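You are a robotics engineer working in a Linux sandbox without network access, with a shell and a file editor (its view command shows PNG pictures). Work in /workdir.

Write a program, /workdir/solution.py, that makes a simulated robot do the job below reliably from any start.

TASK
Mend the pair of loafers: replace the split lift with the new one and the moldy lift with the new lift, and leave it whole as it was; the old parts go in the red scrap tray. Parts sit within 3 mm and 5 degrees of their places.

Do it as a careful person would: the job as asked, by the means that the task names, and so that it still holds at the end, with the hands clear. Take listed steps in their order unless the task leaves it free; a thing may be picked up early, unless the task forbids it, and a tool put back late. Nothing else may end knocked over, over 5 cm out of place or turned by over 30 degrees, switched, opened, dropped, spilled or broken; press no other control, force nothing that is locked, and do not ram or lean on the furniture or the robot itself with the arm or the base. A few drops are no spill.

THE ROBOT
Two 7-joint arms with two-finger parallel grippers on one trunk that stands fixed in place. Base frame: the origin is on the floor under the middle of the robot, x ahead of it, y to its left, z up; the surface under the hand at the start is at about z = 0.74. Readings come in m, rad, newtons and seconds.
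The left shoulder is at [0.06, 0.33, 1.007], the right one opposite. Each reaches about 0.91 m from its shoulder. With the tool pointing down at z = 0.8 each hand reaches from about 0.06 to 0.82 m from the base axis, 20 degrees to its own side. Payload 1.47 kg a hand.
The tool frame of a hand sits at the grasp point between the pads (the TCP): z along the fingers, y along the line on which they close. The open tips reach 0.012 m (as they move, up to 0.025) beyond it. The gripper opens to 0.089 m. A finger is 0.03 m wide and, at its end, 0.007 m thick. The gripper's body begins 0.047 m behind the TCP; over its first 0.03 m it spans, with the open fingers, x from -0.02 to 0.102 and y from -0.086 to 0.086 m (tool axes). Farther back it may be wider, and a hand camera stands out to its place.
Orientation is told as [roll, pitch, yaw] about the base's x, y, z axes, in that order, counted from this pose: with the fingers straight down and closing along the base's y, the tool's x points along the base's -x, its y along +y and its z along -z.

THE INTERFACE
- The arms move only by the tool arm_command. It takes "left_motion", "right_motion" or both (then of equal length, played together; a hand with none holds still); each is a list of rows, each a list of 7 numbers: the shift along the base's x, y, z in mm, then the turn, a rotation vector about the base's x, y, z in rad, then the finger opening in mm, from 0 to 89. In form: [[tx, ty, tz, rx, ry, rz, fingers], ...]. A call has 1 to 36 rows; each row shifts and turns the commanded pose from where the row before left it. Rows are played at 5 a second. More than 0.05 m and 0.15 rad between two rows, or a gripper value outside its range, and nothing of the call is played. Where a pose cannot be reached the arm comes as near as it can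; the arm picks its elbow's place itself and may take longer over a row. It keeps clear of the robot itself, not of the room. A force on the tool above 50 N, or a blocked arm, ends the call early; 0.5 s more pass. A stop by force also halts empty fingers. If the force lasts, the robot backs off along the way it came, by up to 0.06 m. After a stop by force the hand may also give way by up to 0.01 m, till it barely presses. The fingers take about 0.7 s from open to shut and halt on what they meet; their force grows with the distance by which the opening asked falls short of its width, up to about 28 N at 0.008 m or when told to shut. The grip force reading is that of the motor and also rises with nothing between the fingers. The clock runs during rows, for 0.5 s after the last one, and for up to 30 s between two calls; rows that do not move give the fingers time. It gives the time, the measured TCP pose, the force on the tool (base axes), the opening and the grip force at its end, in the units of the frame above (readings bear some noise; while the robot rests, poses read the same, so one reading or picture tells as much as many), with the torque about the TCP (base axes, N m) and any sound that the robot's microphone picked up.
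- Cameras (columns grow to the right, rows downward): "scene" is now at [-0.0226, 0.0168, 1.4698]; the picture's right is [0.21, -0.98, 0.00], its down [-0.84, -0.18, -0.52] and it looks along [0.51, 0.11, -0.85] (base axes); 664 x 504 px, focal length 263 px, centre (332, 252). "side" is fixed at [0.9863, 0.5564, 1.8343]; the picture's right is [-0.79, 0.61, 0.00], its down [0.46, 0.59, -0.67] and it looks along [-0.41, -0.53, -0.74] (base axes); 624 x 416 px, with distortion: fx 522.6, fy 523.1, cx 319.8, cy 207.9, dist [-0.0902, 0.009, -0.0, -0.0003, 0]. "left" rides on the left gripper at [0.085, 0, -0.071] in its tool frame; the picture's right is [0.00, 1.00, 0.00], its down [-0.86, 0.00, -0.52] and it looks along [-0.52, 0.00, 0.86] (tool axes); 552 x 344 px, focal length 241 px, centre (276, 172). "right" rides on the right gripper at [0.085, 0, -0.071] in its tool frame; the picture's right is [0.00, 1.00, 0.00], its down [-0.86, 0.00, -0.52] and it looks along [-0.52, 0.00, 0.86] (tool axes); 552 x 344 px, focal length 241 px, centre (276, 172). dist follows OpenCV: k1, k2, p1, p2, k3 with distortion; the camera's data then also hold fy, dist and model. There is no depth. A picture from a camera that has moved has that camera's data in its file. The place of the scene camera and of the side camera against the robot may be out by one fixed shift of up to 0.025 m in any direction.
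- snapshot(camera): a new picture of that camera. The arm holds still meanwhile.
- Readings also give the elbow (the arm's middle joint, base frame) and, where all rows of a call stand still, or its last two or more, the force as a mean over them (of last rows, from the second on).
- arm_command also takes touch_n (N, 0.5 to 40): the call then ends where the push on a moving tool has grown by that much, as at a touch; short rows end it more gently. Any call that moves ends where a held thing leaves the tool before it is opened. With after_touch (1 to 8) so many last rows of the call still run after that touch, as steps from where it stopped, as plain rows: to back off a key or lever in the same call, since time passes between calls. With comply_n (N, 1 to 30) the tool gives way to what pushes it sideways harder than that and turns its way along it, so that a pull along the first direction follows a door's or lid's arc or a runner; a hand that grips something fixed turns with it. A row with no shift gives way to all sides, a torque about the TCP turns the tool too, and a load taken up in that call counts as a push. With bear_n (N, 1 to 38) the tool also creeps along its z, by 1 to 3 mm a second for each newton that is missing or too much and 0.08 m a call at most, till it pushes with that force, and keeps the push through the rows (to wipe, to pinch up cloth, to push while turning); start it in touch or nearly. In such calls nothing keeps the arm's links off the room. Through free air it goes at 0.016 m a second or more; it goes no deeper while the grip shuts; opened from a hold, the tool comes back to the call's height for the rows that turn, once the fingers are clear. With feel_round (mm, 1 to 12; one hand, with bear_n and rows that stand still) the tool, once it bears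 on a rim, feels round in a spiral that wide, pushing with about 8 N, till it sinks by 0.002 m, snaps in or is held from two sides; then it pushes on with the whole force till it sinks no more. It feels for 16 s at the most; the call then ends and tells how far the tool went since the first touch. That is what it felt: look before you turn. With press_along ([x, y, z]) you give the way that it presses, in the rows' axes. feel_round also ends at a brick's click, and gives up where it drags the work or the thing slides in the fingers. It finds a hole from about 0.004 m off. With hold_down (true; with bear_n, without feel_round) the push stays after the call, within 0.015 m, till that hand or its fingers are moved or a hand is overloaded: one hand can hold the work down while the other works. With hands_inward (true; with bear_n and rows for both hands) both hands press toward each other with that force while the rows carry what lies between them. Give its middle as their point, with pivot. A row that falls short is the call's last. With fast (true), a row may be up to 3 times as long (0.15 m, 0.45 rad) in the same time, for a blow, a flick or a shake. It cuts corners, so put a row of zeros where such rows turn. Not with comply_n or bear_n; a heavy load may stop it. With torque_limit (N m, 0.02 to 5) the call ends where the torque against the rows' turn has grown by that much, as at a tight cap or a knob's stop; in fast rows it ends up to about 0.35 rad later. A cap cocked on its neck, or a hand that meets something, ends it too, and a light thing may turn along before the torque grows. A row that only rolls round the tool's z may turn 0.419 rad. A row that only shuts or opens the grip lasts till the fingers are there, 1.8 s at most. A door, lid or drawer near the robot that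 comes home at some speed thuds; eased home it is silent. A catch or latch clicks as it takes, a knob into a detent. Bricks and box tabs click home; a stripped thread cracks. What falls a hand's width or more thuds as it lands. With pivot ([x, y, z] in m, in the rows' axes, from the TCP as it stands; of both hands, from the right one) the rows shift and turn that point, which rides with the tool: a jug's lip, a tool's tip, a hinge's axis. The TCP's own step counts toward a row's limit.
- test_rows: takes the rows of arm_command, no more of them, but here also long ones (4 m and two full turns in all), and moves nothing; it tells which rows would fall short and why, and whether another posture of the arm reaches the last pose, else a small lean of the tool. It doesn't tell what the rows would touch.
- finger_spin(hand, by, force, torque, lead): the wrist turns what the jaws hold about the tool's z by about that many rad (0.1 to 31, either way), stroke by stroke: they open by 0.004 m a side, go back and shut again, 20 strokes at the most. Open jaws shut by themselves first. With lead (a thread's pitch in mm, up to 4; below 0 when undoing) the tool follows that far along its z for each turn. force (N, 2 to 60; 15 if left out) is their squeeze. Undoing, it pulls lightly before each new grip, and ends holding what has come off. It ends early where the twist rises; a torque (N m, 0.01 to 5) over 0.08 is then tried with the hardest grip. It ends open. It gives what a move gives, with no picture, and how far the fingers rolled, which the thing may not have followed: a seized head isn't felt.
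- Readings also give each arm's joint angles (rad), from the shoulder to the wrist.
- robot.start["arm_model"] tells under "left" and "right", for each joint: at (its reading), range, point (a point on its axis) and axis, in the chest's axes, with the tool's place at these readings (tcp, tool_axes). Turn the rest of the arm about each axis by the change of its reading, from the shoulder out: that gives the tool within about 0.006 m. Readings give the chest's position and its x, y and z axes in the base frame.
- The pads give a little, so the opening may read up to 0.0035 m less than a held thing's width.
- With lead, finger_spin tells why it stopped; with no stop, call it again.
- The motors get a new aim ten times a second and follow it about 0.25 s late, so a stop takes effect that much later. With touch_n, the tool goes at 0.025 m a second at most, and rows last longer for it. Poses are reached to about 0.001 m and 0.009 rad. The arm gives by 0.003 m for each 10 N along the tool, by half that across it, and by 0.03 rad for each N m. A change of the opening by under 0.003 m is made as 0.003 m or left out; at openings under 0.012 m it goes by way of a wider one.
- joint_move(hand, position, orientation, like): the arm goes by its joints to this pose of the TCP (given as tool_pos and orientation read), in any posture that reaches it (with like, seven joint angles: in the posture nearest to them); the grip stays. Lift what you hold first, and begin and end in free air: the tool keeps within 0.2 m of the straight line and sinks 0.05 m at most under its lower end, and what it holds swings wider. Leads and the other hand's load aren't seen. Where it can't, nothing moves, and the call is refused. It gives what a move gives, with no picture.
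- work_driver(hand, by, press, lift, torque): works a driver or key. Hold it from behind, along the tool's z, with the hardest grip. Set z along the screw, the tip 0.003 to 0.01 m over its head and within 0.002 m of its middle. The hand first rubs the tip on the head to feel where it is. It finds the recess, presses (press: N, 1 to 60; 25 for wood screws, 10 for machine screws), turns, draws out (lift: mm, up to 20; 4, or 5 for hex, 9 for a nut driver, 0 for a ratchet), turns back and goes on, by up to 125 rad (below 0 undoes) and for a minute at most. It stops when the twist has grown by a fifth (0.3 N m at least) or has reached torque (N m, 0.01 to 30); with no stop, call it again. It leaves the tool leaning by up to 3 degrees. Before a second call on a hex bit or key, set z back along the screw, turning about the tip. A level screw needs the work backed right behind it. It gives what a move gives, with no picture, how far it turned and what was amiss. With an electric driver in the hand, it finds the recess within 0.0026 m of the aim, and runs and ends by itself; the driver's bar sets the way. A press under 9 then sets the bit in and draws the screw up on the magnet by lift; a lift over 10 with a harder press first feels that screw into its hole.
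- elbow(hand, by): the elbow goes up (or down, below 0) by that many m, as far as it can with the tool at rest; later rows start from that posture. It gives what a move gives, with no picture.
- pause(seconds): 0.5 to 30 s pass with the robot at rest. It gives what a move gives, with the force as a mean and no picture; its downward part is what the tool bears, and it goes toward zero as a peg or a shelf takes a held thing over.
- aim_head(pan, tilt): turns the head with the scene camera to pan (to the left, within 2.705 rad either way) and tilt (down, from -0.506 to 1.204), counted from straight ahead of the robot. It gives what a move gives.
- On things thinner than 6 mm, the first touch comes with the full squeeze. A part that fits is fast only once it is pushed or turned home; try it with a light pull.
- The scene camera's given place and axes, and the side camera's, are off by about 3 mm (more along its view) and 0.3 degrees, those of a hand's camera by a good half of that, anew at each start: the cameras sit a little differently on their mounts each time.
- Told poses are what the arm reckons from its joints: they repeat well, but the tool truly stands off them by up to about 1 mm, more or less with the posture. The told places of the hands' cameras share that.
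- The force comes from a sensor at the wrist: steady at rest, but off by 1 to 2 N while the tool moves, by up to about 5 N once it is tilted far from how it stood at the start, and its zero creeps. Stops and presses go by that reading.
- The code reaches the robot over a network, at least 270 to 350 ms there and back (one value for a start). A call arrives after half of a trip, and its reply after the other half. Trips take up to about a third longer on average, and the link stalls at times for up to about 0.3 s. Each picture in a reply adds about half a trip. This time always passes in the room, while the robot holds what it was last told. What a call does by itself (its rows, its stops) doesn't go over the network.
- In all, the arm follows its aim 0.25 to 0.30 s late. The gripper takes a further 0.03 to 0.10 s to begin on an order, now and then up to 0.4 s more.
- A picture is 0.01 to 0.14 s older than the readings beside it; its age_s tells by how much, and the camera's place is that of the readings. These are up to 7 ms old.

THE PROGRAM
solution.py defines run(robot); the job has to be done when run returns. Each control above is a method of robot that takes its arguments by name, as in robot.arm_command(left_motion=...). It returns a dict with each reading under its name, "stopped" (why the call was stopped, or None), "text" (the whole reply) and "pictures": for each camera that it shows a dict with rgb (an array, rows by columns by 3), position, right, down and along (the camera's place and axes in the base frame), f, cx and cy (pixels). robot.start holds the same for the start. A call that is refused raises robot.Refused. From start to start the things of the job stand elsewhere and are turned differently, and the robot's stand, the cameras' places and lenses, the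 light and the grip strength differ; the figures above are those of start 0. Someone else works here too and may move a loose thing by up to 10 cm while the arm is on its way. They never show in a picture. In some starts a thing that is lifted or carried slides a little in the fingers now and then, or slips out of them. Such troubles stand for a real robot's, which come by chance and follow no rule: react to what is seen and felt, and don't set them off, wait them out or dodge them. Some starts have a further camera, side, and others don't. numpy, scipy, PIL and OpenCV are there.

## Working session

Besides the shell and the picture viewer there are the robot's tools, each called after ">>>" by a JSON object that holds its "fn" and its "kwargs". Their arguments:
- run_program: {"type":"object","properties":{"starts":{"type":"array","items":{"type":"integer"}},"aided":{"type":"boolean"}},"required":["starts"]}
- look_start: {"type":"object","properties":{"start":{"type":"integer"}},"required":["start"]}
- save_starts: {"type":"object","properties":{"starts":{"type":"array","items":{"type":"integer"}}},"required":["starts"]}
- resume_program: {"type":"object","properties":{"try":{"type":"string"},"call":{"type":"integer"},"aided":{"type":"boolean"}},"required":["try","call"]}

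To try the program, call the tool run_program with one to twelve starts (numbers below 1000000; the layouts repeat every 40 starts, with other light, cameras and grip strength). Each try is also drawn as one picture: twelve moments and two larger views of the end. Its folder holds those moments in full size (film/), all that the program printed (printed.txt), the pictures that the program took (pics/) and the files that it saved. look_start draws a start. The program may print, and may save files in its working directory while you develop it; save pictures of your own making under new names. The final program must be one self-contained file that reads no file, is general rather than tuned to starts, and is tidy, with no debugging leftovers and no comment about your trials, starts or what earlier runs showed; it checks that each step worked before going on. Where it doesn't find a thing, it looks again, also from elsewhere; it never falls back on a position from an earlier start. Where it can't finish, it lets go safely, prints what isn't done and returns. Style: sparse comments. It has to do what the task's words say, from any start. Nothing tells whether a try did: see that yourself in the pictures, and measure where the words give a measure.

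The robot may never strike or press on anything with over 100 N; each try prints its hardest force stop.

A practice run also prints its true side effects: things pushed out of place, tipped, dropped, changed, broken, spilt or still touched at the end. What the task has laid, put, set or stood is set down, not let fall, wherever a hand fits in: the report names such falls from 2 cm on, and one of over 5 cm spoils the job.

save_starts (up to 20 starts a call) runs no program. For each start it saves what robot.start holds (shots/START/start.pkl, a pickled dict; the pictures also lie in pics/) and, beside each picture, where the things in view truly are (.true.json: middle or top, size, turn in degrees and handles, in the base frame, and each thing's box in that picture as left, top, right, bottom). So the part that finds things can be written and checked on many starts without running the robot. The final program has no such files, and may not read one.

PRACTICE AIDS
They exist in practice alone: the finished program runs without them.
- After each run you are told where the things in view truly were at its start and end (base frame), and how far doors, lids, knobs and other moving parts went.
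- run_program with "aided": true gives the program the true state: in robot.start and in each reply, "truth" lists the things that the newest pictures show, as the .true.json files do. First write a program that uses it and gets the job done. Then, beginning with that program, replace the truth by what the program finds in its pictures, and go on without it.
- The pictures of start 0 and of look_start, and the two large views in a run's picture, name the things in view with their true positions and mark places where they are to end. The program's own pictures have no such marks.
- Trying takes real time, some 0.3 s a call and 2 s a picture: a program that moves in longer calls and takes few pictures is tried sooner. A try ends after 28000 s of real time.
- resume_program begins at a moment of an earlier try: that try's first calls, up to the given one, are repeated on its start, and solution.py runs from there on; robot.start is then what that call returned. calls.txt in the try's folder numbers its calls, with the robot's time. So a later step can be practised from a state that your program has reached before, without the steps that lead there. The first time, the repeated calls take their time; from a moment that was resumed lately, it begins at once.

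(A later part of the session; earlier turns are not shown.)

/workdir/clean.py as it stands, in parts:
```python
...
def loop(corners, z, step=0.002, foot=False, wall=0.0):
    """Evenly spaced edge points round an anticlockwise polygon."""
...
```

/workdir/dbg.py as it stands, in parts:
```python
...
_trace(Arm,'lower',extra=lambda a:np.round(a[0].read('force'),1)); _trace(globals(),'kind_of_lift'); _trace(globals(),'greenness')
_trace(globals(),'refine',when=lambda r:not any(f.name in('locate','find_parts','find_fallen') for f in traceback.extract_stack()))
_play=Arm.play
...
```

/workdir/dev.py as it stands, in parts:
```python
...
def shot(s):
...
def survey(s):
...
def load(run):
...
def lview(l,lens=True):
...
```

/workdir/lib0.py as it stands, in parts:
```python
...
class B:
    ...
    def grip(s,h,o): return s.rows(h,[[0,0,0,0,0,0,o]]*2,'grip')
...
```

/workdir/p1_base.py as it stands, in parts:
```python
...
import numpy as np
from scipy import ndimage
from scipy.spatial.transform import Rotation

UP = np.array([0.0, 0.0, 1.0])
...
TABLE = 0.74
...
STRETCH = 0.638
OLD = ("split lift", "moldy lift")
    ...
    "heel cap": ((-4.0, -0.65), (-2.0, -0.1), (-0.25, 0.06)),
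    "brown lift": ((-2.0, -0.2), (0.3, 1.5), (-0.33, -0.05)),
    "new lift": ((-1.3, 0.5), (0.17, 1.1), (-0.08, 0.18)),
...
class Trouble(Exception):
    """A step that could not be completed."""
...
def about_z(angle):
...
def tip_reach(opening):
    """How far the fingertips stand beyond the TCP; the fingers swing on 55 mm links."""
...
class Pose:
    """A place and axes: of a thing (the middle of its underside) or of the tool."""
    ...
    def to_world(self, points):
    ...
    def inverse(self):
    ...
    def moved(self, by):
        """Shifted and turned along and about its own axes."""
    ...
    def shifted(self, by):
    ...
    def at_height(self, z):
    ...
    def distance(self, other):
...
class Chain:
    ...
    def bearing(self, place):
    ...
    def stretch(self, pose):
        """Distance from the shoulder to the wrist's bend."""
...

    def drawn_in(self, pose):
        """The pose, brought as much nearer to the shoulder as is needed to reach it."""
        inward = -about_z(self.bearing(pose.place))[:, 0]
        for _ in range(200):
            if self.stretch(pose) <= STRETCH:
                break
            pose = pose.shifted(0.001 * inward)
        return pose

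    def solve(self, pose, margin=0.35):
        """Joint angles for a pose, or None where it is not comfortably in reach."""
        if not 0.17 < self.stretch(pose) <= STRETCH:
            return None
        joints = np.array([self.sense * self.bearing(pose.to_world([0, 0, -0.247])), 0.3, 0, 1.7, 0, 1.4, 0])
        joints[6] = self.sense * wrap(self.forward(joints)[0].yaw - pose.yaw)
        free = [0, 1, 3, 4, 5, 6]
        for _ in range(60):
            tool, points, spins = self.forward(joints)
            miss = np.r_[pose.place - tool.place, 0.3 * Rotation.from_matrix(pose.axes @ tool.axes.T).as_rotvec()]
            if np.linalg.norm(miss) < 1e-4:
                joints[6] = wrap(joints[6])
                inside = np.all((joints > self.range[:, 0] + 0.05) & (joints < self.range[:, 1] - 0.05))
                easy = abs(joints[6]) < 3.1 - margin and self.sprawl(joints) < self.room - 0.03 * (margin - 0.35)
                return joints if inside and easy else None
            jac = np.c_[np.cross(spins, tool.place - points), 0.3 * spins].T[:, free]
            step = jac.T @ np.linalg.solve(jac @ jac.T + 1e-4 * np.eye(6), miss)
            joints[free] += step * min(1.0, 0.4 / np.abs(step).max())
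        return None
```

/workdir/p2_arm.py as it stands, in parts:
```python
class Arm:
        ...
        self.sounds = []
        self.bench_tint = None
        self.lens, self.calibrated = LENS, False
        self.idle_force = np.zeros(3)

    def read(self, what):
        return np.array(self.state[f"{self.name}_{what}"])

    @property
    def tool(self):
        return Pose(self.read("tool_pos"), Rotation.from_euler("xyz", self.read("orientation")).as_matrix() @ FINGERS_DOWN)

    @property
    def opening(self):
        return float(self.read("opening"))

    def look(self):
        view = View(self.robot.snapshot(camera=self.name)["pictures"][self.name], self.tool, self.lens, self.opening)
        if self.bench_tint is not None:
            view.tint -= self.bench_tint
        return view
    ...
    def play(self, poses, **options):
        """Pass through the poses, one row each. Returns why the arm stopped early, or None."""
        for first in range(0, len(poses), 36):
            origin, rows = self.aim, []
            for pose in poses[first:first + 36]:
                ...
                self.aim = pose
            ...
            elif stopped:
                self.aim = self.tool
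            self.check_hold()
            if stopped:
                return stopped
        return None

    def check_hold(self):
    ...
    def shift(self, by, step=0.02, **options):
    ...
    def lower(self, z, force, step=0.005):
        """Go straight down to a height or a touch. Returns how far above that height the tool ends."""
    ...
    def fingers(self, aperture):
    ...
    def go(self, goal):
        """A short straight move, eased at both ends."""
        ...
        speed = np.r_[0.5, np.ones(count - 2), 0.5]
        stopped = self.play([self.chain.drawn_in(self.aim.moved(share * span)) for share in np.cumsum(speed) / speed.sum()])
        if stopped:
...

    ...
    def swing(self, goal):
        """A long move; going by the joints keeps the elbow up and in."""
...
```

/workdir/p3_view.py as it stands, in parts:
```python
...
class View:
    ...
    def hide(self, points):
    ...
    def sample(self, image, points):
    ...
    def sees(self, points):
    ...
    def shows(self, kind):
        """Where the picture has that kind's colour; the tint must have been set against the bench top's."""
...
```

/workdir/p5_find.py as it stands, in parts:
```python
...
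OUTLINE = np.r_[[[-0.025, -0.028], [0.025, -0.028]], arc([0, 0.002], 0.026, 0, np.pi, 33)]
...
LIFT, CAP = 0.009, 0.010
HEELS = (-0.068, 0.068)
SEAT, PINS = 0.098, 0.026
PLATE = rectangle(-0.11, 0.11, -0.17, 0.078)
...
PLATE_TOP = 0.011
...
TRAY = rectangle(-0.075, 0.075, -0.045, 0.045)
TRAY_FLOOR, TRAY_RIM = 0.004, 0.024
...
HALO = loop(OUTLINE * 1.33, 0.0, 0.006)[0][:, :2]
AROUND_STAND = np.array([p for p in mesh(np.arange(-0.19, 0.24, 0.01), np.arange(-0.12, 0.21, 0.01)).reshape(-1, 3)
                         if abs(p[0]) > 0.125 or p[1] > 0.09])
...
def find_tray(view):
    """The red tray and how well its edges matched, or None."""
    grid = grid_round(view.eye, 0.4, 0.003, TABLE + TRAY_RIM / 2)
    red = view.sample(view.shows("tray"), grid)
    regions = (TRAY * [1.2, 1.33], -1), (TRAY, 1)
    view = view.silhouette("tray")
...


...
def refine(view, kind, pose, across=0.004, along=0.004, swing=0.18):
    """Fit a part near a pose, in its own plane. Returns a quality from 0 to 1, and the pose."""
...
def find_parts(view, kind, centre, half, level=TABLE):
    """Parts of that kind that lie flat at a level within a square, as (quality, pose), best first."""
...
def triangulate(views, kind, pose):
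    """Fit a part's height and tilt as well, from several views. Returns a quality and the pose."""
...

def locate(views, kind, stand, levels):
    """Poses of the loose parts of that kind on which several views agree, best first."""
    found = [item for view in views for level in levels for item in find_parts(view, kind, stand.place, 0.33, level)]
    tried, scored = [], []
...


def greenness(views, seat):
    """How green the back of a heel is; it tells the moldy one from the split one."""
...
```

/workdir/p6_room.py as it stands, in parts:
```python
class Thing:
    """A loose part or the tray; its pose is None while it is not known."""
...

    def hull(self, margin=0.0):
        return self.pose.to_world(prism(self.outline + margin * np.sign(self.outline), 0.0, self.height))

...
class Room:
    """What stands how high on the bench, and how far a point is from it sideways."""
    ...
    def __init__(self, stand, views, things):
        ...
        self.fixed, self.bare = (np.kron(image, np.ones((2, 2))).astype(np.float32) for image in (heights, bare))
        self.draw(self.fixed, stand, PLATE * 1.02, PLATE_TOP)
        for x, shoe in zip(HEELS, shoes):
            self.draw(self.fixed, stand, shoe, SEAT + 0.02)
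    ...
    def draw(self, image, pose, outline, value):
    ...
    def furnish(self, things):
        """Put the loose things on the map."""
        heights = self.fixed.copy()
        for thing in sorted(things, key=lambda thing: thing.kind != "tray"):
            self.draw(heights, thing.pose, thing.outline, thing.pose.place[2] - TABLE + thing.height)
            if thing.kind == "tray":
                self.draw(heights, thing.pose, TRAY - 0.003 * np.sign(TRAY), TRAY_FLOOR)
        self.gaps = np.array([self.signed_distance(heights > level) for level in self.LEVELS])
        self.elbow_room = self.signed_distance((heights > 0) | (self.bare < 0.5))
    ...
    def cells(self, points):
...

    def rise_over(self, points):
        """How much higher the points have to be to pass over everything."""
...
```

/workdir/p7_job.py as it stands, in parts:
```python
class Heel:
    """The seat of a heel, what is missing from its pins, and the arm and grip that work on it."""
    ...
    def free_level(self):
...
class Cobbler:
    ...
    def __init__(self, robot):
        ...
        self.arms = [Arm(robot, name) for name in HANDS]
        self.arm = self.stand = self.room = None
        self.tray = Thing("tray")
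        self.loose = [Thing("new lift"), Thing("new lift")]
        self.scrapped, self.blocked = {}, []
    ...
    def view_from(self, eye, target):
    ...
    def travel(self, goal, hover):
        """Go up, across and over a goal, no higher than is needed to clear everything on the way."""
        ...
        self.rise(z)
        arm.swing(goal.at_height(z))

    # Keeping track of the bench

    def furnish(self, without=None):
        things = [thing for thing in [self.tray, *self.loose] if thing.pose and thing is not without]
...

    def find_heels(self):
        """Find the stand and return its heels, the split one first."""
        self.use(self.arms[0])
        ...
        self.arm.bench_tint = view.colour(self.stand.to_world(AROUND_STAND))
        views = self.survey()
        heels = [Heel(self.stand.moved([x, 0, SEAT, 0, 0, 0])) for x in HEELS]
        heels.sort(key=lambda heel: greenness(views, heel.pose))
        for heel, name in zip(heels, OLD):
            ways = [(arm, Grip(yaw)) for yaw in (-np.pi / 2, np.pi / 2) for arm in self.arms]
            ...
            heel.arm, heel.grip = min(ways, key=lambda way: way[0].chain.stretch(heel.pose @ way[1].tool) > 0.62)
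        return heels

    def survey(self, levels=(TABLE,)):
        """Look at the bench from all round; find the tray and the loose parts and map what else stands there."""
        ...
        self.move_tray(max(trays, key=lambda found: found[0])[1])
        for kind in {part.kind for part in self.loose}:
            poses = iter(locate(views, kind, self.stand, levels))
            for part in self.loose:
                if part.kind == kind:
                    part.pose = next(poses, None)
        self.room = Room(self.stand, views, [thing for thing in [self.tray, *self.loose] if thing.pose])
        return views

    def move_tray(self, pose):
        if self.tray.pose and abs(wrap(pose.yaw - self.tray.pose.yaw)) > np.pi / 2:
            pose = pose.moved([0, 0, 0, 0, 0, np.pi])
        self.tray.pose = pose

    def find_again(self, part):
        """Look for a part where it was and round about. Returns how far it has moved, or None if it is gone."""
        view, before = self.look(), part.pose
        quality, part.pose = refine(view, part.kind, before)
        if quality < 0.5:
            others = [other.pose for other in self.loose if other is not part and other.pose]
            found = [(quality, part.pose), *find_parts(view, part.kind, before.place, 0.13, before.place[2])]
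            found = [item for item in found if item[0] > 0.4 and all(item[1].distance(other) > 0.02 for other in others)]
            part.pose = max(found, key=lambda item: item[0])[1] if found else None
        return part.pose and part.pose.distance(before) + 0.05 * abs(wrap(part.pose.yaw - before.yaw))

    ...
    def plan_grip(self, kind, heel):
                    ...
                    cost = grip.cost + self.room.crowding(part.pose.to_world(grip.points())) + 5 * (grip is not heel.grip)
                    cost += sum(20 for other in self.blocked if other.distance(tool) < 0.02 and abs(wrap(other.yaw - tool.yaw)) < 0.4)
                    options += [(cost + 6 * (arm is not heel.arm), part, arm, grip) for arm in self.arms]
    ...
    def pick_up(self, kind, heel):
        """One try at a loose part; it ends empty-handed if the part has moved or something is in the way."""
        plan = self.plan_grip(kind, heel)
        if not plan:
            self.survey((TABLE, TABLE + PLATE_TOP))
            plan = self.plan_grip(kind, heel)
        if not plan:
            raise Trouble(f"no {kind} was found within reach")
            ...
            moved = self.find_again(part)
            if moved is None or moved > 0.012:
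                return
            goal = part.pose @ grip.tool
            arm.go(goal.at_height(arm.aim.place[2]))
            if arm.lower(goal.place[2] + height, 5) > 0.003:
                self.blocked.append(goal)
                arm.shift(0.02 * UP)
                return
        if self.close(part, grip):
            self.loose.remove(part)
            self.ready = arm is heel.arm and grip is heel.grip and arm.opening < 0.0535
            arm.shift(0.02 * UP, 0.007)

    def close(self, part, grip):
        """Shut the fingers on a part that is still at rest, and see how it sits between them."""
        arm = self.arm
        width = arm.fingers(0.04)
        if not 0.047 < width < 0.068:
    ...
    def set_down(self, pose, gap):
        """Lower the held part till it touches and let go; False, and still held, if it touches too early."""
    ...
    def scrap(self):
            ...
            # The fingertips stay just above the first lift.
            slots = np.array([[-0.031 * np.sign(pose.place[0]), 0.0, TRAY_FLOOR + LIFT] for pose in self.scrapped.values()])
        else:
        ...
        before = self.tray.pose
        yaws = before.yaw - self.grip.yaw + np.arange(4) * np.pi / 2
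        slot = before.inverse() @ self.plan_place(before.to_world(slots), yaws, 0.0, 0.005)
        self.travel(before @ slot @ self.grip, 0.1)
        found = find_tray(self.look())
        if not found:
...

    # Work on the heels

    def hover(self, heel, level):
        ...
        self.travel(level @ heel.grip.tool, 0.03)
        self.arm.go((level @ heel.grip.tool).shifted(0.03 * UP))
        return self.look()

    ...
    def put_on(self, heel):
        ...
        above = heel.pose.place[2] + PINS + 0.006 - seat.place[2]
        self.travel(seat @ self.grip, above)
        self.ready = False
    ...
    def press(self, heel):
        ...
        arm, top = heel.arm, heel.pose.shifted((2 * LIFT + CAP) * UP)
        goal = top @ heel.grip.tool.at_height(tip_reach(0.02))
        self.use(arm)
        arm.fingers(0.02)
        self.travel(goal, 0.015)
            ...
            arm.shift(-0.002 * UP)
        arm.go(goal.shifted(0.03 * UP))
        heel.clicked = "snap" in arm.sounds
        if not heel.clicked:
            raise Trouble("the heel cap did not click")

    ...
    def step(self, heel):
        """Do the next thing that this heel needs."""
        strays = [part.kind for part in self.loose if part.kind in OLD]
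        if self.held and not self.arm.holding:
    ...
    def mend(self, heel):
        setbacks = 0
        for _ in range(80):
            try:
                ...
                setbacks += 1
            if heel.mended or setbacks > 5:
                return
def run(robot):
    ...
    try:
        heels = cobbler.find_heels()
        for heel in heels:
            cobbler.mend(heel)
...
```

```bash
cd /workdir; cat > ed.py <<'E'
def sub(f,a,b):
    s=open(f).read(); assert s.count(a)==1,(f,a,s.count(a)); open(f,'w').write(s.replace(a,b))
def block(f,start,end,new):
    s=open(f).read(); assert s.count(start)==1,(f,start); a=s.index(start); b=s.index(end,a+1) if end else len(s); open(f,'w').write(s[:a]+new+s[b:])
E
python - <<'E'
from ed import *
sub('p1_base.py','from scipy import ndimage\n','from scipy import ndimage\nfrom scipy.optimize import linprog\n')
block('p1_base.py','    "brown lift": ((','}','''    "brown lift": ((-2.6, -0.2), (0.3, 1.5), (-0.33, -0.03)),
    "new lift": ((-1.8, 0.5), (0.17, 1.1), (-0.05, 0.18)),
    "moldy lift": ((-2.0, 0.2), (-0.4, 0.5), (0.07, 0.5)),
    "split lift": ((-1.8, -0.05), (-0.32, 0.3), (-0.2, -0.02)),
''')
block('p1_base.py','    def drawn_in','    def solve','''    def within_reach(self, pose):
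        """The pose, moved as far towards the shoulder or away from it as is needed to reach it."""
        outward = about_z(self.bearing(pose.place))[:, 0]
        for _ in range(200):
            if self.stretch(pose) <= STRETCH:
                break
            pose = pose.shifted(-0.001 * outward)
        options = (pose.shifted(way * outward) for way in np.arange(0, 0.15, 0.005))
        return next((option for option in options if self.solve(option, margin=0.1) is not None), pose)

''')
s=open('p2_arm.py').read().replace('drawn_in','within_reach'); open('p2_arm.py','w').write(s)
sub('p2_arm.py','''            self.check_hold()
            if stopped:
                return stopped''','''            self.check_hold()
            if stopped:
                return stopped''')
sub('p5_find.py','''    red = view.sample(view.shows("tray"), grid)
''','''    red = view.sample(view.shows("tray"), grid) + 0.4 * ~view.sees(grid)
''')
sub('p5_find.py','''def locate(views, kind, stand, levels):''','''def locate(views, kind, stand):''')
sub('p5_find.py','''for level in levels for item''','''for level in (TABLE + 0.005, TABLE + SEAT) for item''')
sub('p6_room.py','''        self.draw(self.fixed, stand, PLATE * 1.02, PLATE_TOP)
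''','''        self.stand = stand
        self.draw(self.fixed, stand, PLATE * 1.02, 0.0)
''')
sub('p6_room.py','''        heights = self.fixed.copy()
        for thing in sorted(things, key=lambda thing: thing.kind != "tray"):
            self.draw(heights, thing.pose, thing.outline, thing.pose.place[2] - TABLE + thing.height)
            if thing.kind == "tray":
                self.draw(heights, thing.pose, TRAY - 0.003 * np.sign(TRAY), TRAY_FLOOR)
''','''        self.ground = np.zeros_like(self.fixed)
        self.draw(self.ground, self.stand, PLATE, PLATE_TOP)
        for thing in sorted(things, key=lambda thing: thing.kind != "tray"):
            self.draw(self.ground, thing.pose, thing.outline, thing.hull()[:, 2].max() - TABLE)
            if thing.kind == "tray":
                self.draw(self.ground, thing.pose, TRAY - 0.003 * np.sign(TRAY), TRAY_FLOOR)
        heights = np.maximum(self.fixed, self.ground)
''')
sub('p6_room.py','''    def rise_over(self''','''    def settle(self, seen):
        """The true lie of a part seen at about that pose: flat on the bench, or propped up by what is under it."""
        if seen.place[2] > TABLE + 0.04:
            return seen
        flat = Pose.flat([*seen.place[:2], TABLE], seen.yaw)
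        under = self.ground[self.cells(flat.to_world(FOOTPRINT))]
        plane = linprog([0, 0, 1], A_ub=-(FOOTPRINT + UP), b_ub=-under, bounds=(None, None)).x
        if plane[2] > 2 * (seen.place[2] - TABLE) + 0.001:
            return flat
        return flat.moved([0, 0, plane[2], np.arctan(plane[1]), -np.arctan(plane[0]), 0])

    def rise_over(self''')
sub('p5_find.py','''AROUND_STAND =''','''FOOTPRINT = np.concatenate([loop(OUTLINE * share, 0.0)[0] for share in (0.96, 0.7, 0.4)])
AROUND_STAND =''')

f='p7_job.py'
sub(f,'''        arm.swing(goal.at_height(z))
''','''        arm.swing(goal.at_height(z))
        if z > goal.place[2] + hover:
            arm.go(goal.shifted(hover * UP))
''')
sub(f,'''        self.arm = self.stand = self.room = None
''','''        self.arm = self.stand = self.room = None
        self.heels = []
''')
block(f,'    def furnish(self, without','    def find_heels','''    def things(self):
        scrapped = [Thing(kind, self.tray.pose @ pose) for kind, pose in self.scrapped.items()]
        return [thing for thing in [self.tray, *self.loose, *scrapped] if thing.pose]

    def furnish(self, without=None):
        self.room.furnish([thing for thing in self.things() if thing is not without])

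''')
sub(f,'''        views = self.survey()
        heels = [Heel(self.stand.moved([x, 0, SEAT, 0, 0, 0])) for x in HEELS]
        heels.sort(key=lambda heel: greenness(views, heel.pose))
        for heel, name in zip(heels, OLD):''','''        self.heels = [Heel(self.stand.moved([x, 0, SEAT, 0, 0, 0])) for x in HEELS]
        views = self.survey()
        self.heels.sort(key=lambda heel: greenness(views, heel.pose))
        for heel, name in zip(self.heels, OLD):''')
sub(f,'''> 0.62)
        return heels
''','''> 0.62)
''')
sub(f,'Find the stand and return its heels, the split one first.','Find the stand and its heels, the split one first, and choose how to work on each.')
sub(f,'def survey(self, levels=(TABLE,)):','def survey(self):')
block(f,'        for kind in {part.kind for part in self.loose}:','    def move_tray','''        for part in self.loose:
            if part.pose:
                quality, pose = triangulate(views, part.kind, part.pose)
                if quality < 0.42 or pose.distance(part.pose) > 0.008:
                    part.pose = None
        missing = [part for part in self.loose if not part.pose]
        for part in missing:
            part.pose = next(filter(self.unclaimed, locate(views, part.kind, self.stand)), None)
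        self.room = Room(self.stand, views, self.things())
        for part in missing:
            self.furnish(without=part)
            part.pose = part.pose and self.room.settle(part.pose)
        return views

    def unclaimed(self, pose):
        """Whether a part seen there is none of those that are already known, on the bench or in a heel."""
        in_heel = any(pose.distance(heel.pose) < 0.035 and pose.place[2] < heel.free_level.place[2] - 0.004 for heel in self.heels)
        twice = any(pose.distance(thing.pose) < 0.012 for thing in self.things() if thing is not self.tray)
        return not in_heel and not twice and pose.place[2] > TABLE - 0.01

''')
block(f,'        quality, part.pose = refine(view, part.kind, before)\n','        return part.pose and','''        quality, pose = refine(view, part.kind, before, 0.005, 0.005)
        if quality < 0.5:
            part.pose = None
            found = [item for item in find_parts(view, part.kind, before.place, 0.13) if self.unclaimed(item[1])]
            quality, pose = max([(quality, pose), *found], key=lambda item: item[0])
        part.pose = pose if quality > 0.33 else None
''')
sub(f,"            self.survey((TABLE, TABLE + PLATE_TOP))\n            plan","            self.survey()\n            plan")
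sub(f,"            self.survey((TABLE, TABLE + PLATE_TOP))\n\n","            self.survey()\n\n")
sub(f,'''                    cost += sum(20''','''                    cost += 10 * part.pose.distance(heel.pose)
                    cost += sum(20''')
block(f,'            if moved is None or moved > 0.012:','    def close(','''            if moved is None or moved > 0.012:
                raise Trouble(f"the {kind} is not where it was")
            goal = part.pose @ grip.tool
            arm.go(goal.at_height(arm.aim.place[2]))
            if arm.lower(goal.place[2] + height, 5) > 0.003:
                self.blocked.append(goal)
                arm.shift(0.02 * UP)
                raise Trouble(f"something is in the way of the {kind}")
        if not self.close(part, grip):
            self.blocked.append(goal)
            part.pose = None
            raise Trouble(f"the fingers missed the {kind}")
        self.loose.remove(part)
        self.ready = arm is heel.arm and grip is heel.grip and arm.opening < 0.0535 and part.on_bench
        arm.shift(0.02 * UP, 0.007)

''')
sub(f,'''"""One try at a loose part; it ends empty-handed if the part has moved or something is in the way."""''','''"""Take a loose part, looking for it again on the way down."""''')
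sub('p6_room.py','''    def hull(self''','''    @property
    def on_bench(self):
        return self.pose.place[2] < TABLE + 0.001

    def hull(self''')
sub(f,'TRAY_FLOOR + LIFT] for pose','TRAY_FLOOR + LIFT + 0.001] for pose')
sub(f,'np.arange(4) * np.pi / 2\n','np.array([0, np.pi])\n')
block(f,'        found = find_tray(self.look())','    # Work on the heels','''        found = find_tray(self.look()) or find_tray(self.view_from(before.place + 0.39 * UP, before.place))
        if not found:
            self.survey()
            raise Trouble("the tray is not where it was")
        self.move_tray(found[1])
        if self.tray.pose.distance(before) > 0.012:
            raise Trouble("the tray has moved")
        if self.arm.aim.place[2] > TABLE + 0.2:
            self.travel(self.tray.pose @ slot @ self.grip, 0.1)
        if not self.set_down(self.tray.pose @ slot, 0.005):
            raise Trouble(f"the {self.held.kind} does not go into the tray")
        self.scrapped[self.held.kind] = slot.at_height(TRAY_FLOOR)
        self.held = None
        self.arm.shift(0.06 * UP)
        self.look()

''')
sub(f,'''        self.arm.go((level @ heel.grip.tool).shifted(0.03 * UP))
''','')
sub(f,'self.travel(seat @ self.grip, above)','self.travel(seat @ self.grip, above + 0.01)')
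sub(f,'tip_reach(0.02)','tip_reach(0.0)')
sub(f,'arm.fingers(0.02)','arm.fingers(0.0)')
sub(f,'''        arm.go(goal.shifted(0.03 * UP))
        heel.clicked = "snap" in arm.sounds
''','''        heel.clicked = "snap" in arm.sounds
        arm.go(goal.shifted(0.03 * UP))
''')
sub(f,'''        strays = [part.kind for part in self.loose if part.kind in OLD]''','''        strays = [part.kind for part in self.loose if part.kind in OLD or part.pose and not part.on_bench]''')
sub(f,'''        for _ in range(80):''','''        for _ in range(60):''')
sub(f,'setbacks > 5','setbacks > 8')
sub(f,'''        heels = cobbler.find_heels()
        for heel in heels:''','''        cobbler.find_heels()
        for heel in cobbler.heels:''')
sub('dbg.py',"f.name in('locate','find_parts','find_fallen')","f.name in('locate','find_parts','triangulate')")
E
sh build.sh; cat > t.py <<'E'
from dev import *
class R: pass
for r,i0,kinds in (('015_start7',74,['heel cap','brown lift']),('015_start3',391,['new lift','heel cap','brown lift','moldy lift']),('015_start4',418,['brown lift','new lift','heel cap','moldy lift']),('015_start12',1,['new lift']*2)):
    L=load(r); ls=L[i0:i0+6]; views=iter([lview(l) for l in ls]); rb=R(); rb.start=shot(int(r[9:]))[0]
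    c=Cobbler(rb); c.stand=Pose(*ls[0]['stand']); c.heels=[Heel(c.stand.moved([x,0,SEAT,0,0,0])) for x in HEELS]; c.loose=[Thing(k) for k in kinds]
    c.view_from=lambda *a:next(views); t0=time.time(); c.survey()
    print(r,[(p.kind,p.pose and (np.round(p.pose.place,3).tolist(),round(np.degrees(np.arccos(p.pose.axes[2,2]))))) for p in c.loose],round(time.time()-t0))
L=load('015_start3'); l=L[40]; v=lview(l); v.hide(Thing('x',l['T']@Pose(*l['held'][1]).inverse()).hull(.003)); f=find_tray(v); print(f and (f[0],f[1].place))
E
python t.py
```

```text
015_start7 [('heel cap', ([0.539, 0.046, 0.74], 0)), ('brown lift', ([0.371, -0.07, 0.745], 11))] 7
015_start3 [('new lift', ([0.741, -0.001, 0.74], 0)), ('heel cap', ([0.387, 0.041, 0.74], 0)), ('brown lift', ([0.386, -0.048, 0.74], 0)), ('moldy lift', ([0.373, 0.106, 0.74], 0))] 14
015_start4 [('brown lift', ([0.524, 0.086, 0.74], 0)), ('new lift', ([0.733, 0.058, 0.74], 0)), ('heel cap', ([0.44, -0.116, 0.74], 0)), ('moldy lift', ([0.439, 0.034, 0.744], 0))] 15
015_start12 [('new lift', ([0.313, -0.024, 0.74], 0)), ('new lift', ([0.653, -0.126, 0.74], 0))] 8
(np.float64(0.2301028236746788), array([0.50216777, 0.12498136, 0.74      ]))
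```

```bash
cd /workdir && ls && cat build.sh && wc -l p*.py dbg.py solution.py
```

```text
brief.sh
build.sh
clean.py
dbg.py
dev.py
e.py
e_full.py
ed.py
geo.py
lib0.py
mont.py
p1_base.py
p2_arm.py
p3_view.py
p4_fit.py
p5_find.py
p6_room.py
p7_job.py
pics
runs
shots
solution.py
start0
summ.py
t.py
tints.py
trace.txt
v
cd /workdir; cat p[0-9]_*.py > clean.py; if [ "$1" = final ]; then cp clean.py solution.py; else cat clean.py dbg.py > solution.py; fi; python -c "exec(open('/workdir/solution.py').read())"
   183 p1_base.py
   139 p2_arm.py
    63 p3_view.py
   129 p4_fit.py
   144 p5_find.py
   128 p6_room.py
   469 p7_job.py
    63 dbg.py
  1318 solution.py
  2636 total
```

```bash
cd /workdir && cat p7_job.py
```

```text
class Heel:
    """The seat of a heel, what is missing from its pins, and the arm and grip that work on it."""

    def __init__(self, pose):
        self.pose, self.readings = pose, 0
        self.missing = []
        self.spoilt = self.clicked = True
        self.name = self.arm = self.grip = None

    @property
    def free_level(self):
        return self.pose.shifted((3 - len(self.missing)) * LIFT * UP)

    @property
    def mended(self):
        return self.clicked and not self.spoilt

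    def lose(self, kind):
        self.missing.append("new lift" if kind in OLD else kind)
        self.spoilt, self.clicked = self.spoilt and kind not in OLD, False

    def gain(self, kind):
        self.missing.pop()
        self.spoilt = self.spoilt or kind in OLD

    def note(self, seen, kind):
        """Average in where a gripped part sat; the cap's reading only serves till a lift has been read."""
        self.readings += kind != "heel cap"
        x, y, _ = self.pose.to_local(seen.place)
        self.pose = self.pose.moved(np.array([x, y, 0, 0, 0, wrap(seen.yaw - self.pose.yaw)]) / max(self.readings, 1))


class Cobbler:
    # Where the camera goes and what it looks at, in the stand's frame.
    OUTLOOKS = (((-0.19, -0.03), (-0.17, 0.0)), ((-0.12, 0.19), (-0.1, 0.12)), ((0.05, 0.14), (0.05, 0.06)),
                ((0.2, 0.22), (0.22, 0.1)), ((0.3, 0.06), (0.26, 0.03)), ((0.19, -0.06), (0.2, -0.06)))
    GRIPS = [Grip(yaw, lean) for yaw in np.arange(-12, 12) * np.pi / 12 for lean in (0.0, 0.15, 0.3, 0.45, -0.2)]
    NUDGES = 0.0012 * np.array([(0, 0), (0, 1), (0, -1), (1, 0), (-1, 0), (1, 1), (-1, -1), (1, -1), (-1, 1), (0, 2), (0, -2)])

    def __init__(self, robot):
        self.robot = robot
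        self.arms = [Arm(robot, name) for name in HANDS]
        self.arm = self.stand = self.room = None
        self.heels = []
        self.tray = Thing("tray")
        self.loose = [Thing("new lift"), Thing("new lift")]
        self.scrapped, self.blocked = {}, []
        self.held = self.grip = None
        self.ready = False

    # Getting about

    def use(self, arm):
        if arm is self.arm:
            return
        if self.arm:
            self.rise()
        for other in self.arms:
            if other is not arm:
                other.rest()
        arm.wake()
        self.arm = arm
        if self.stand and arm.bench_tint is None:
            view = self.view_from(self.stand.to_world([0.0, 0.1, 0.39]), self.stand.to_world([0.0, 0.1, 0.0]))
            arm.bench_tint = view.colour(self.stand.to_world(AROUND_STAND))

    def rise(self, z=TABLE + 0.3):
        if self.arm.aim.place[2] < z:
            self.arm.go(self.arm.aim.at_height(z))

    def look(self):
        view = self.arm.look()
        if self.arm.holding:
            self.held.pose = self.arm.tool @ self.grip.inverse()
            view.hide(self.held.hull(0.003))
        return view

    def view_from(self, eye, target):
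        self.rise()
        self.arm.swing(self.arm.viewpoint(eye, target))
        return self.look()

    def travel(self, goal, hover):
        """Go up, across and over a goal, no higher than is needed to clear everything on the way."""
        arm = self.arm
        points = hand_points(arm.opening)
        if arm.holding:
            points = np.r_[points, self.grip.to_local(prism(OUTLINE, 0.0))]
        self.furnish()
        z = goal.place[2] + hover
        while z < TABLE + 0.23:
            sweep = arm.sweep(arm.aim.at_height(max(z, arm.aim.place[2])), goal.at_height(z))
            if self.room.rise_over(np.array([pose.to_world(points) for pose in sweep])) < -0.014:
                break
            z += 0.01
        self.rise(z)
        arm.swing(goal.at_height(z))
        if z > goal.place[2] + hover:
            arm.go(goal.shifted(hover * UP))

    # Keeping track of the bench

    def things(self):
        scrapped = [Thing(kind, self.tray.pose @ pose) for kind, pose in self.scrapped.items()]
        return [thing for thing in [self.tray, *self.loose, *scrapped] if thing.pose]

    def furnish(self, without=None):
        self.room.furnish([thing for thing in self.things() if thing is not without])

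    def find_heels(self):
        """Find the stand and its heels, the split one first, and choose how to work on each."""
        self.use(self.arms[0])
        for x, y in ((0.5, 0.04), (0.52, -0.1), (0.55, 0.2), (0.4, 0.1), (0.6, 0.05), (0.45, 0.35), (0.42, -0.15)):
            view = self.view_from(np.array([x, y, TABLE + 0.44]), np.array([x, y - 0.06, TABLE]))
            self.stand = find_stand(view)
            if self.stand:
                break
        else:
            raise Trouble("the loafers were not found")
        self.arm.bench_tint = view.colour(self.stand.to_world(AROUND_STAND))
        self.heels = [Heel(self.stand.moved([x, 0, SEAT, 0, 0, 0])) for x in HEELS]
        views = self.survey()
        self.heels.sort(key=lambda heel: greenness(views, heel.pose))
        for heel, name in zip(self.heels, OLD):
            ways = [(arm, Grip(yaw)) for yaw in (-np.pi / 2, np.pi / 2) for arm in self.arms]
            ways = [(arm, grip) for arm, grip in ways if arm.reaches(heel.pose @ grip.tool)]
            if not ways:
                raise Trouble("a heel is out of reach")
            heel.name = name
            heel.arm, heel.grip = min(ways, key=lambda way: way[0].chain.stretch(heel.pose @ way[1].tool) > 0.62)

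    def survey(self):
        """Look at the bench from all round; find the tray and the loose parts and map what else stands there."""
        views = [self.view_from(self.stand.to_world([*eye, 0.39]), self.stand.to_world([*target, 0.0]))
                 for eye, target in self.OUTLOOKS]
        trays = [found for found in map(find_tray, views) if found]
        if not trays:
            raise Trouble("the scrap tray was not found")
        self.move_tray(max(trays, key=lambda found: found[0])[1])
        for part in self.loose:
            if part.pose:
                quality, pose = triangulate(views, part.kind, part.pose)
                if quality < 0.42 or pose.distance(part.pose) > 0.008:
                    part.pose = None
        missing = [part for part in self.loose if not part.pose]
        for part in missing:
            part.pose = next(filter(self.unclaimed, locate(views, part.kind, self.stand)), None)
        self.room = Room(self.stand, views, self.things())
        for part in missing:
            self.furnish(without=part)
            part.pose = part.pose and self.room.settle(part.pose)
        return views

    def unclaimed(self, pose):
        """Whether a part seen there is none of those that are already known, on the bench or in a heel."""
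        in_heel = any(pose.distance(heel.pose) < 0.035 and pose.place[2] < heel.free_level.place[2] - 0.004 for heel in self.heels)
        twice = any(pose.distance(thing.pose) < 0.012 for thing in self.things() if thing is not self.tray)
        return not in_heel and not twice and pose.place[2] > TABLE - 0.01

    def move_tray(self, pose):
        if self.tray.pose and abs(wrap(pose.yaw - self.tray.pose.yaw)) > np.pi / 2:
            pose = pose.moved([0, 0, 0, 0, 0, np.pi])
        self.tray.pose = pose

    def find_again(self, part):
        """Look for a part where it was and round about. Returns how far it has moved, or None if it is gone."""
        view, before = self.look(), part.pose
        quality, pose = refine(view, part.kind, before, 0.005, 0.005)
        if quality < 0.5:
            part.pose = None
            found = [item for item in find_parts(view, part.kind, before.place, 0.13) if self.unclaimed(item[1])]
            quality, pose = max([(quality, pose), *found], key=lambda item: item[0])
        part.pose = pose if quality > 0.33 else None
        return part.pose and part.pose.distance(before) + 0.05 * abs(wrap(part.pose.yaw - before.yaw))

    # Picking up and setting down

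    def plan_grip(self, kind, heel):
        """The part, arm and grip to use; the heel's own grip is preferred, as it needs no second pick."""
        options = []
        for part in self.loose:
            if part.kind == kind and part.pose:
                self.furnish(without=part)
                for grip in [heel.grip, *self.GRIPS]:
                    tool = part.pose @ grip.tool
                    cost = grip.cost + self.room.crowding(part.pose.to_world(grip.points())) + 5 * (grip is not heel.grip)
                    cost += 10 * part.pose.distance(heel.pose)
                    cost += sum(20 for other in self.blocked if other.distance(tool) < 0.02 and abs(wrap(other.yaw - tool.yaw)) < 0.4)
                    options += [(cost + 6 * (arm is not heel.arm), part, arm, grip) for arm in self.arms]
        for _, part, arm, grip in sorted(options, key=lambda option: option[0]):
            if arm.reaches(part.pose @ grip.tool):
                return part, arm, grip
        return None

    def pick_up(self, kind, heel):
        """Take a loose part, looking for it again on the way down."""
        plan = self.plan_grip(kind, heel)
        if not plan:
            self.survey()
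            plan = self.plan_grip(kind, heel)
        if not plan:
            raise Trouble(f"no {kind} was found within reach")
        part, arm, grip = plan
        self.use(arm)
        arm.fingers(grip.wide)
        self.travel(part.pose @ grip.tool, 0.08)
        for height in (0.03, 0.0):
            moved = self.find_again(part)
            if moved is None or moved > 0.012:
                raise Trouble(f"the {kind} is not where it was")
            goal = part.pose @ grip.tool
            arm.go(goal.at_height(arm.aim.place[2]))
            if arm.lower(goal.place[2] + height, 5) > 0.003:
                self.blocked.append(goal)
                arm.shift(0.02 * UP)
                raise Trouble(f"something is in the way of the {kind}")
        if not self.close(part, grip):
            self.blocked.append(goal)
            part.pose = None
            raise Trouble(f"the fingers missed the {kind}")
        self.loose.remove(part)
        self.ready = arm is heel.arm and grip is heel.grip and arm.opening < 0.0535 and part.on_bench
        arm.shift(0.02 * UP, 0.007)

    def close(self, part, grip):
        """Shut the fingers on a part that is still at rest, and see how it sits between them."""
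        arm = self.arm
        width = arm.fingers(0.04)
        if not 0.047 < width < 0.068:
            arm.fingers(grip.wide)
            return False
        self.centre()
        view = arm.look()
        if grip.square and width < 0.0535:
            pose = part.pose.moved([part.pose.to_local(arm.tool.place)[0], 0, 0, 0, 0, 0])
            if part.kind != "heel cap" and not arm.calibrated:
                self.calibrate(view, part.kind, pose)
            quality, pose = refine(view, part.kind, pose, 0.0, 0.006, 0.06)
        else:
            quality, pose = refine(view, part.kind, part.pose, 0.006, 0.006, 0.9)
        arm.holding, self.held, self.grip = True, part, pose.inverse() @ arm.tool
        return True

    def centre(self):
        """Give way along the closing line till neither finger pushes a fixed part aside."""
        across = self.arm.aim.axes[:, 1]
        for _ in range(3):
            push = (self.arm.read("force") - self.arm.idle_force) @ across
            if abs(push) < 2.0:
                break
            self.arm.shift(np.clip(2e-4 * push, -0.002, 0.002) * across)

    def calibrate(self, view, kind, pose):
        """Correct the camera's place by a lift whose height is known and which lies midway between the fingers."""
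        arm = self.arm
        seen, support = fit([view], LIFT_SHAPE, refine(view, kind, pose)[1], x=0.003, y=0.005, z=0.003, yaw=0.05)
        if support > 0.5:
            arm.lens = arm.lens - (pose.to_local(seen.place) * [1, 0, 1]) @ pose.axes.T @ arm.tool.axes
            arm.calibrated, view.eye = True, arm.tool.to_world(arm.lens)

    def has_slid(self):
        view, before = self.arm.look(), self.arm.tool @ self.grip.inverse()
        now = refine(view, self.held.kind, before, 0.0, 0.012, 0.06)[1]
        return now.distance(before) > 0.0008 or abs(wrap(now.yaw - before.yaw)) > 0.025

    def release(self, gap=0.012):
        self.arm.holding = False
        self.arm.fingers(self.arm.opening + gap)
        self.arm.shift(0.03 * UP, 0.01)

    def plan_place(self, spots, yaws, costs, gap, then=None):
        """The best pose for the held part among spots and yaws; `then` is a heel whose grip must work there too."""
        width = self.arm.opening
        hand = self.grip.to_world(np.r_[hand_points(width + gap), hand_points(width)[:6]])
        hand = np.r_[hand, prism(HALO / 1.33, 0.003), *([then.grip.points()] if then else [])]
        table = np.array([costs + self.room.crowding(spots[:, None] + hand @ about_z(yaw).T)
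                          + 0.4 * abs(wrap(yaw + self.grip.yaw - self.arm.aim.yaw)) for yaw in yaws])
        for index in np.argsort(table, axis=None)[:6000]:
            pose = Pose.flat(spots[index % len(spots)], yaws[index // len(spots)])
            if self.arm.reaches(pose @ self.grip) and (not then or then.arm.reaches(pose @ then.grip.tool)):
                return pose
        raise Trouble(f"there is no room to put the {self.held.kind} down")

    def set_down(self, pose, gap):
        """Lower the held part till it touches and let go; False, and still held, if it touches too early."""
        arm, goal = self.arm, pose @ self.grip
        arm.go(goal.at_height(arm.aim.place[2]))
        if arm.lower(goal.place[2] - 0.002, 3.5) > 0.013:
            arm.shift(0.03 * UP)
            return False
        self.release(gap)
        return True

    def park(self, heel):
        """One try at setting the held part down on a bare place where the heel's grip can take it up again."""
        self.furnish()
        spots = grid_round(self.stand.place, 0.3, 0.008, TABLE).reshape(-1, 3)
        spots = spots[self.room.elbow_room[self.room.cells(spots)] > 0.036]
        costs = 8 * np.linalg.norm(spots - heel.pose.place, axis=1)
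        costs += (np.maximum(0, 0.052 - self.room.elbow_room[self.room.cells(spots)]) / 0.007) ** 2
        pose = self.plan_place(spots, self.stand.yaw + np.arange(24) * np.pi / 12, costs, 0.012, heel)
        self.travel(pose @ self.grip, 0.08)
        view, patch = self.look(), pose.to_world(mesh(*[np.linspace(-0.03, 0.03, 9)] * 2).reshape(-1, 3))
        clutter = view.sees(patch) & (view.sample(view.shows("bench"), patch) < 0.5)
        if clutter.mean() < 0.1 and self.set_down(pose, 0.012):
            self.loose.append(Thing(self.held.kind, pose))
            self.held = None
        else:
            self.room.draw(self.room.bare, pose, OUTLINE, 0)

    def scrap(self):
        """One try at setting the held part down in the free end of the tray."""
        self.furnish()
        if self.scrapped:
            # The fingertips stay just above the first lift.
            slots = np.array([[-0.031 * np.sign(pose.place[0]), 0.0, TRAY_FLOOR + LIFT + 0.001] for pose in self.scrapped.values()])
        else:
            slots = box((-0.026, 0.026), (0.0,), (TRAY_FLOOR,))
        before = self.tray.pose
        yaws = before.yaw - self.grip.yaw + np.array([0, np.pi])
        slot = before.inverse() @ self.plan_place(before.to_world(slots), yaws, 0.0, 0.005)
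        self.travel(before @ slot @ self.grip, 0.1)
        found = find_tray(self.look()) or find_tray(self.view_from(before.place + 0.39 * UP, before.place))
        if not found:
            self.survey()
            raise Trouble("the tray is not where it was")
        self.move_tray(found[1])
        if self.tray.pose.distance(before) > 0.012:
            raise Trouble("the tray has moved")
        if self.arm.aim.place[2] > TABLE + 0.2:
            self.travel(self.tray.pose @ slot @ self.grip, 0.1)
        if not self.set_down(self.tray.pose @ slot, 0.005):
            raise Trouble(f"the {self.held.kind} does not go into the tray")
        self.scrapped[self.held.kind] = slot.at_height(TRAY_FLOOR)
        self.held = None
        self.arm.shift(0.06 * UP)
        self.look()

    # Work on the heels

    def hover(self, heel, level):
        """Bring the open hand over a level of a heel and look at it."""
        self.use(heel.arm)
        self.arm.fingers(heel.grip.wide)
        self.travel(level @ heel.grip.tool, 0.03)
        return self.look()

    def take_off(self, heel):
        """Draw the top part off the pins and keep it in the hand."""
        arm, level = heel.arm, heel.free_level.shifted(-LIFT * UP)
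        view = self.hover(heel, level)
        part = Thing(kind_of_lift(view, level) if heel.missing else "heel cap", level)
        if not heel.missing:
            quality, part.pose = refine(view, part.kind, level, 0.008, 0.008)
            if quality < 0.2:
                raise Trouble("the heel cap is not where it should be")
        goal = part.pose @ heel.grip.tool
        arm.go(goal.at_height(arm.aim.place[2]))
        if arm.lower(goal.place[2], 6) > 0.003 or not self.close(part, heel.grip):
            raise Trouble(f"the fingers did not get round the {part.kind}")
        heel.note(arm.tool @ self.grip.inverse(), part.kind)
        heel.lose(part.kind)
        self.ready = False
        arm.shift((heel.pose.place[2] + PINS + 0.012 - level.place[2]) * UP, 0.005)

    def put_on(self, heel):
        """Slide the held part down the pins; it stays in the hand, for a fresh grip, if it has slid or will not go on."""
        arm, seat, kind = self.arm, heel.free_level, self.held.kind
        above = heel.pose.place[2] + PINS + 0.006 - seat.place[2]
        self.travel(seat @ self.grip, above + 0.01)
        self.ready = False
        for nudge in self.NUDGES:
            if self.has_slid():
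                return
            goal = seat.moved([*nudge, 0, 0, 0, 0]) @ self.grip
            arm.go(goal.shifted(above * UP))
            arm.sounds.clear()
            if arm.lower(goal.place[2] - 0.003, 10, 0.004) < 0.007:
                self.release()
                if not self.sits_on(heel, kind, self.look()):
                    raise Trouble(f"the {kind} does not sit on its heel")
                return
            arm.go(goal.shifted(above * UP))
        raise Trouble(f"the {kind} does not go onto the pins")

    def sits_on(self, heel, kind, view):
        """Whether the part that has just left the hand is seated on the heel; if so, that is noted."""
        quality, pose = refine(view, kind, heel.free_level)
        if quality < 0.25 or pose.distance(heel.pose) > 0.003 or abs(wrap(pose.yaw - heel.pose.yaw)) > 0.08:
            return False
        heel.gain(kind)
        heel.clicked = kind == "heel cap" and "snap" in self.arm.sounds
        self.held = None
        return True

    def press(self, heel):
        """Press the cap with the fingertips, harder and harder, till it clicks."""
        arm, top = heel.arm, heel.pose.shifted((2 * LIFT + CAP) * UP)
        goal = top @ heel.grip.tool.at_height(tip_reach(0.0))
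        self.use(arm)
        arm.fingers(0.0)
        self.travel(goal, 0.015)
        arm.sounds.clear()
        idle = arm.read("force")[2]
        arm.lower(goal.place[2] - 0.004, 6)
        for _ in range(10):
            if "snap" in arm.sounds or abs(arm.read("force")[2] - idle) > 38:
                break
            arm.shift(-0.002 * UP)
        heel.clicked = "snap" in arm.sounds
        arm.go(goal.shifted(0.03 * UP))
        if not heel.clicked:
            raise Trouble("the heel cap did not click")

    def recover(self, heel):
        """Account for a part that has slipped out: it is back on the pins, or it has to be looked for."""
        kind = self.held.kind
        self.arm.shift(0.02 * UP)
        if not self.sits_on(heel, kind, self.hover(heel, heel.free_level)):
            self.loose.append(Thing(kind))
            self.held = None
            self.survey()

    def step(self, heel):
        """Do the next thing that this heel needs."""
        strays = [part.kind for part in self.loose if part.kind in OLD or part.pose and not part.on_bench]
        if self.held and not self.arm.holding:
            self.recover(heel)
        elif self.held and self.held.kind in OLD:
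            self.scrap()
        elif self.held and self.ready:
            self.put_on(heel)
        elif self.held:
            self.park(heel)
        elif strays:
            self.pick_up(strays[0], heel)
        elif heel.spoilt:
            self.take_off(heel)
        elif heel.missing:
            self.pick_up(heel.missing[-1], heel)
        else:
            self.press(heel)

    def mend(self, heel):
        setbacks = 0
        for _ in range(60):
            try:
                self.step(heel)
            except (Trouble, self.robot.Refused) as trouble:
                print(f"Setback: {trouble}.")
                setbacks += 1
            if heel.mended or setbacks > 8:
                return


def run(robot):
    cobbler = Cobbler(robot)
    try:
        cobbler.find_heels()
        for heel in cobbler.heels:
            cobbler.mend(heel)
            if not heel.mended:
                raise Trouble(f"the heel that had the {heel.name} is not mended")
        print("Both loafers are mended.")
    except (Trouble, robot.Refused) as trouble:
        print(f"Not finished: {trouble}.")
    cobbler.rise()
```

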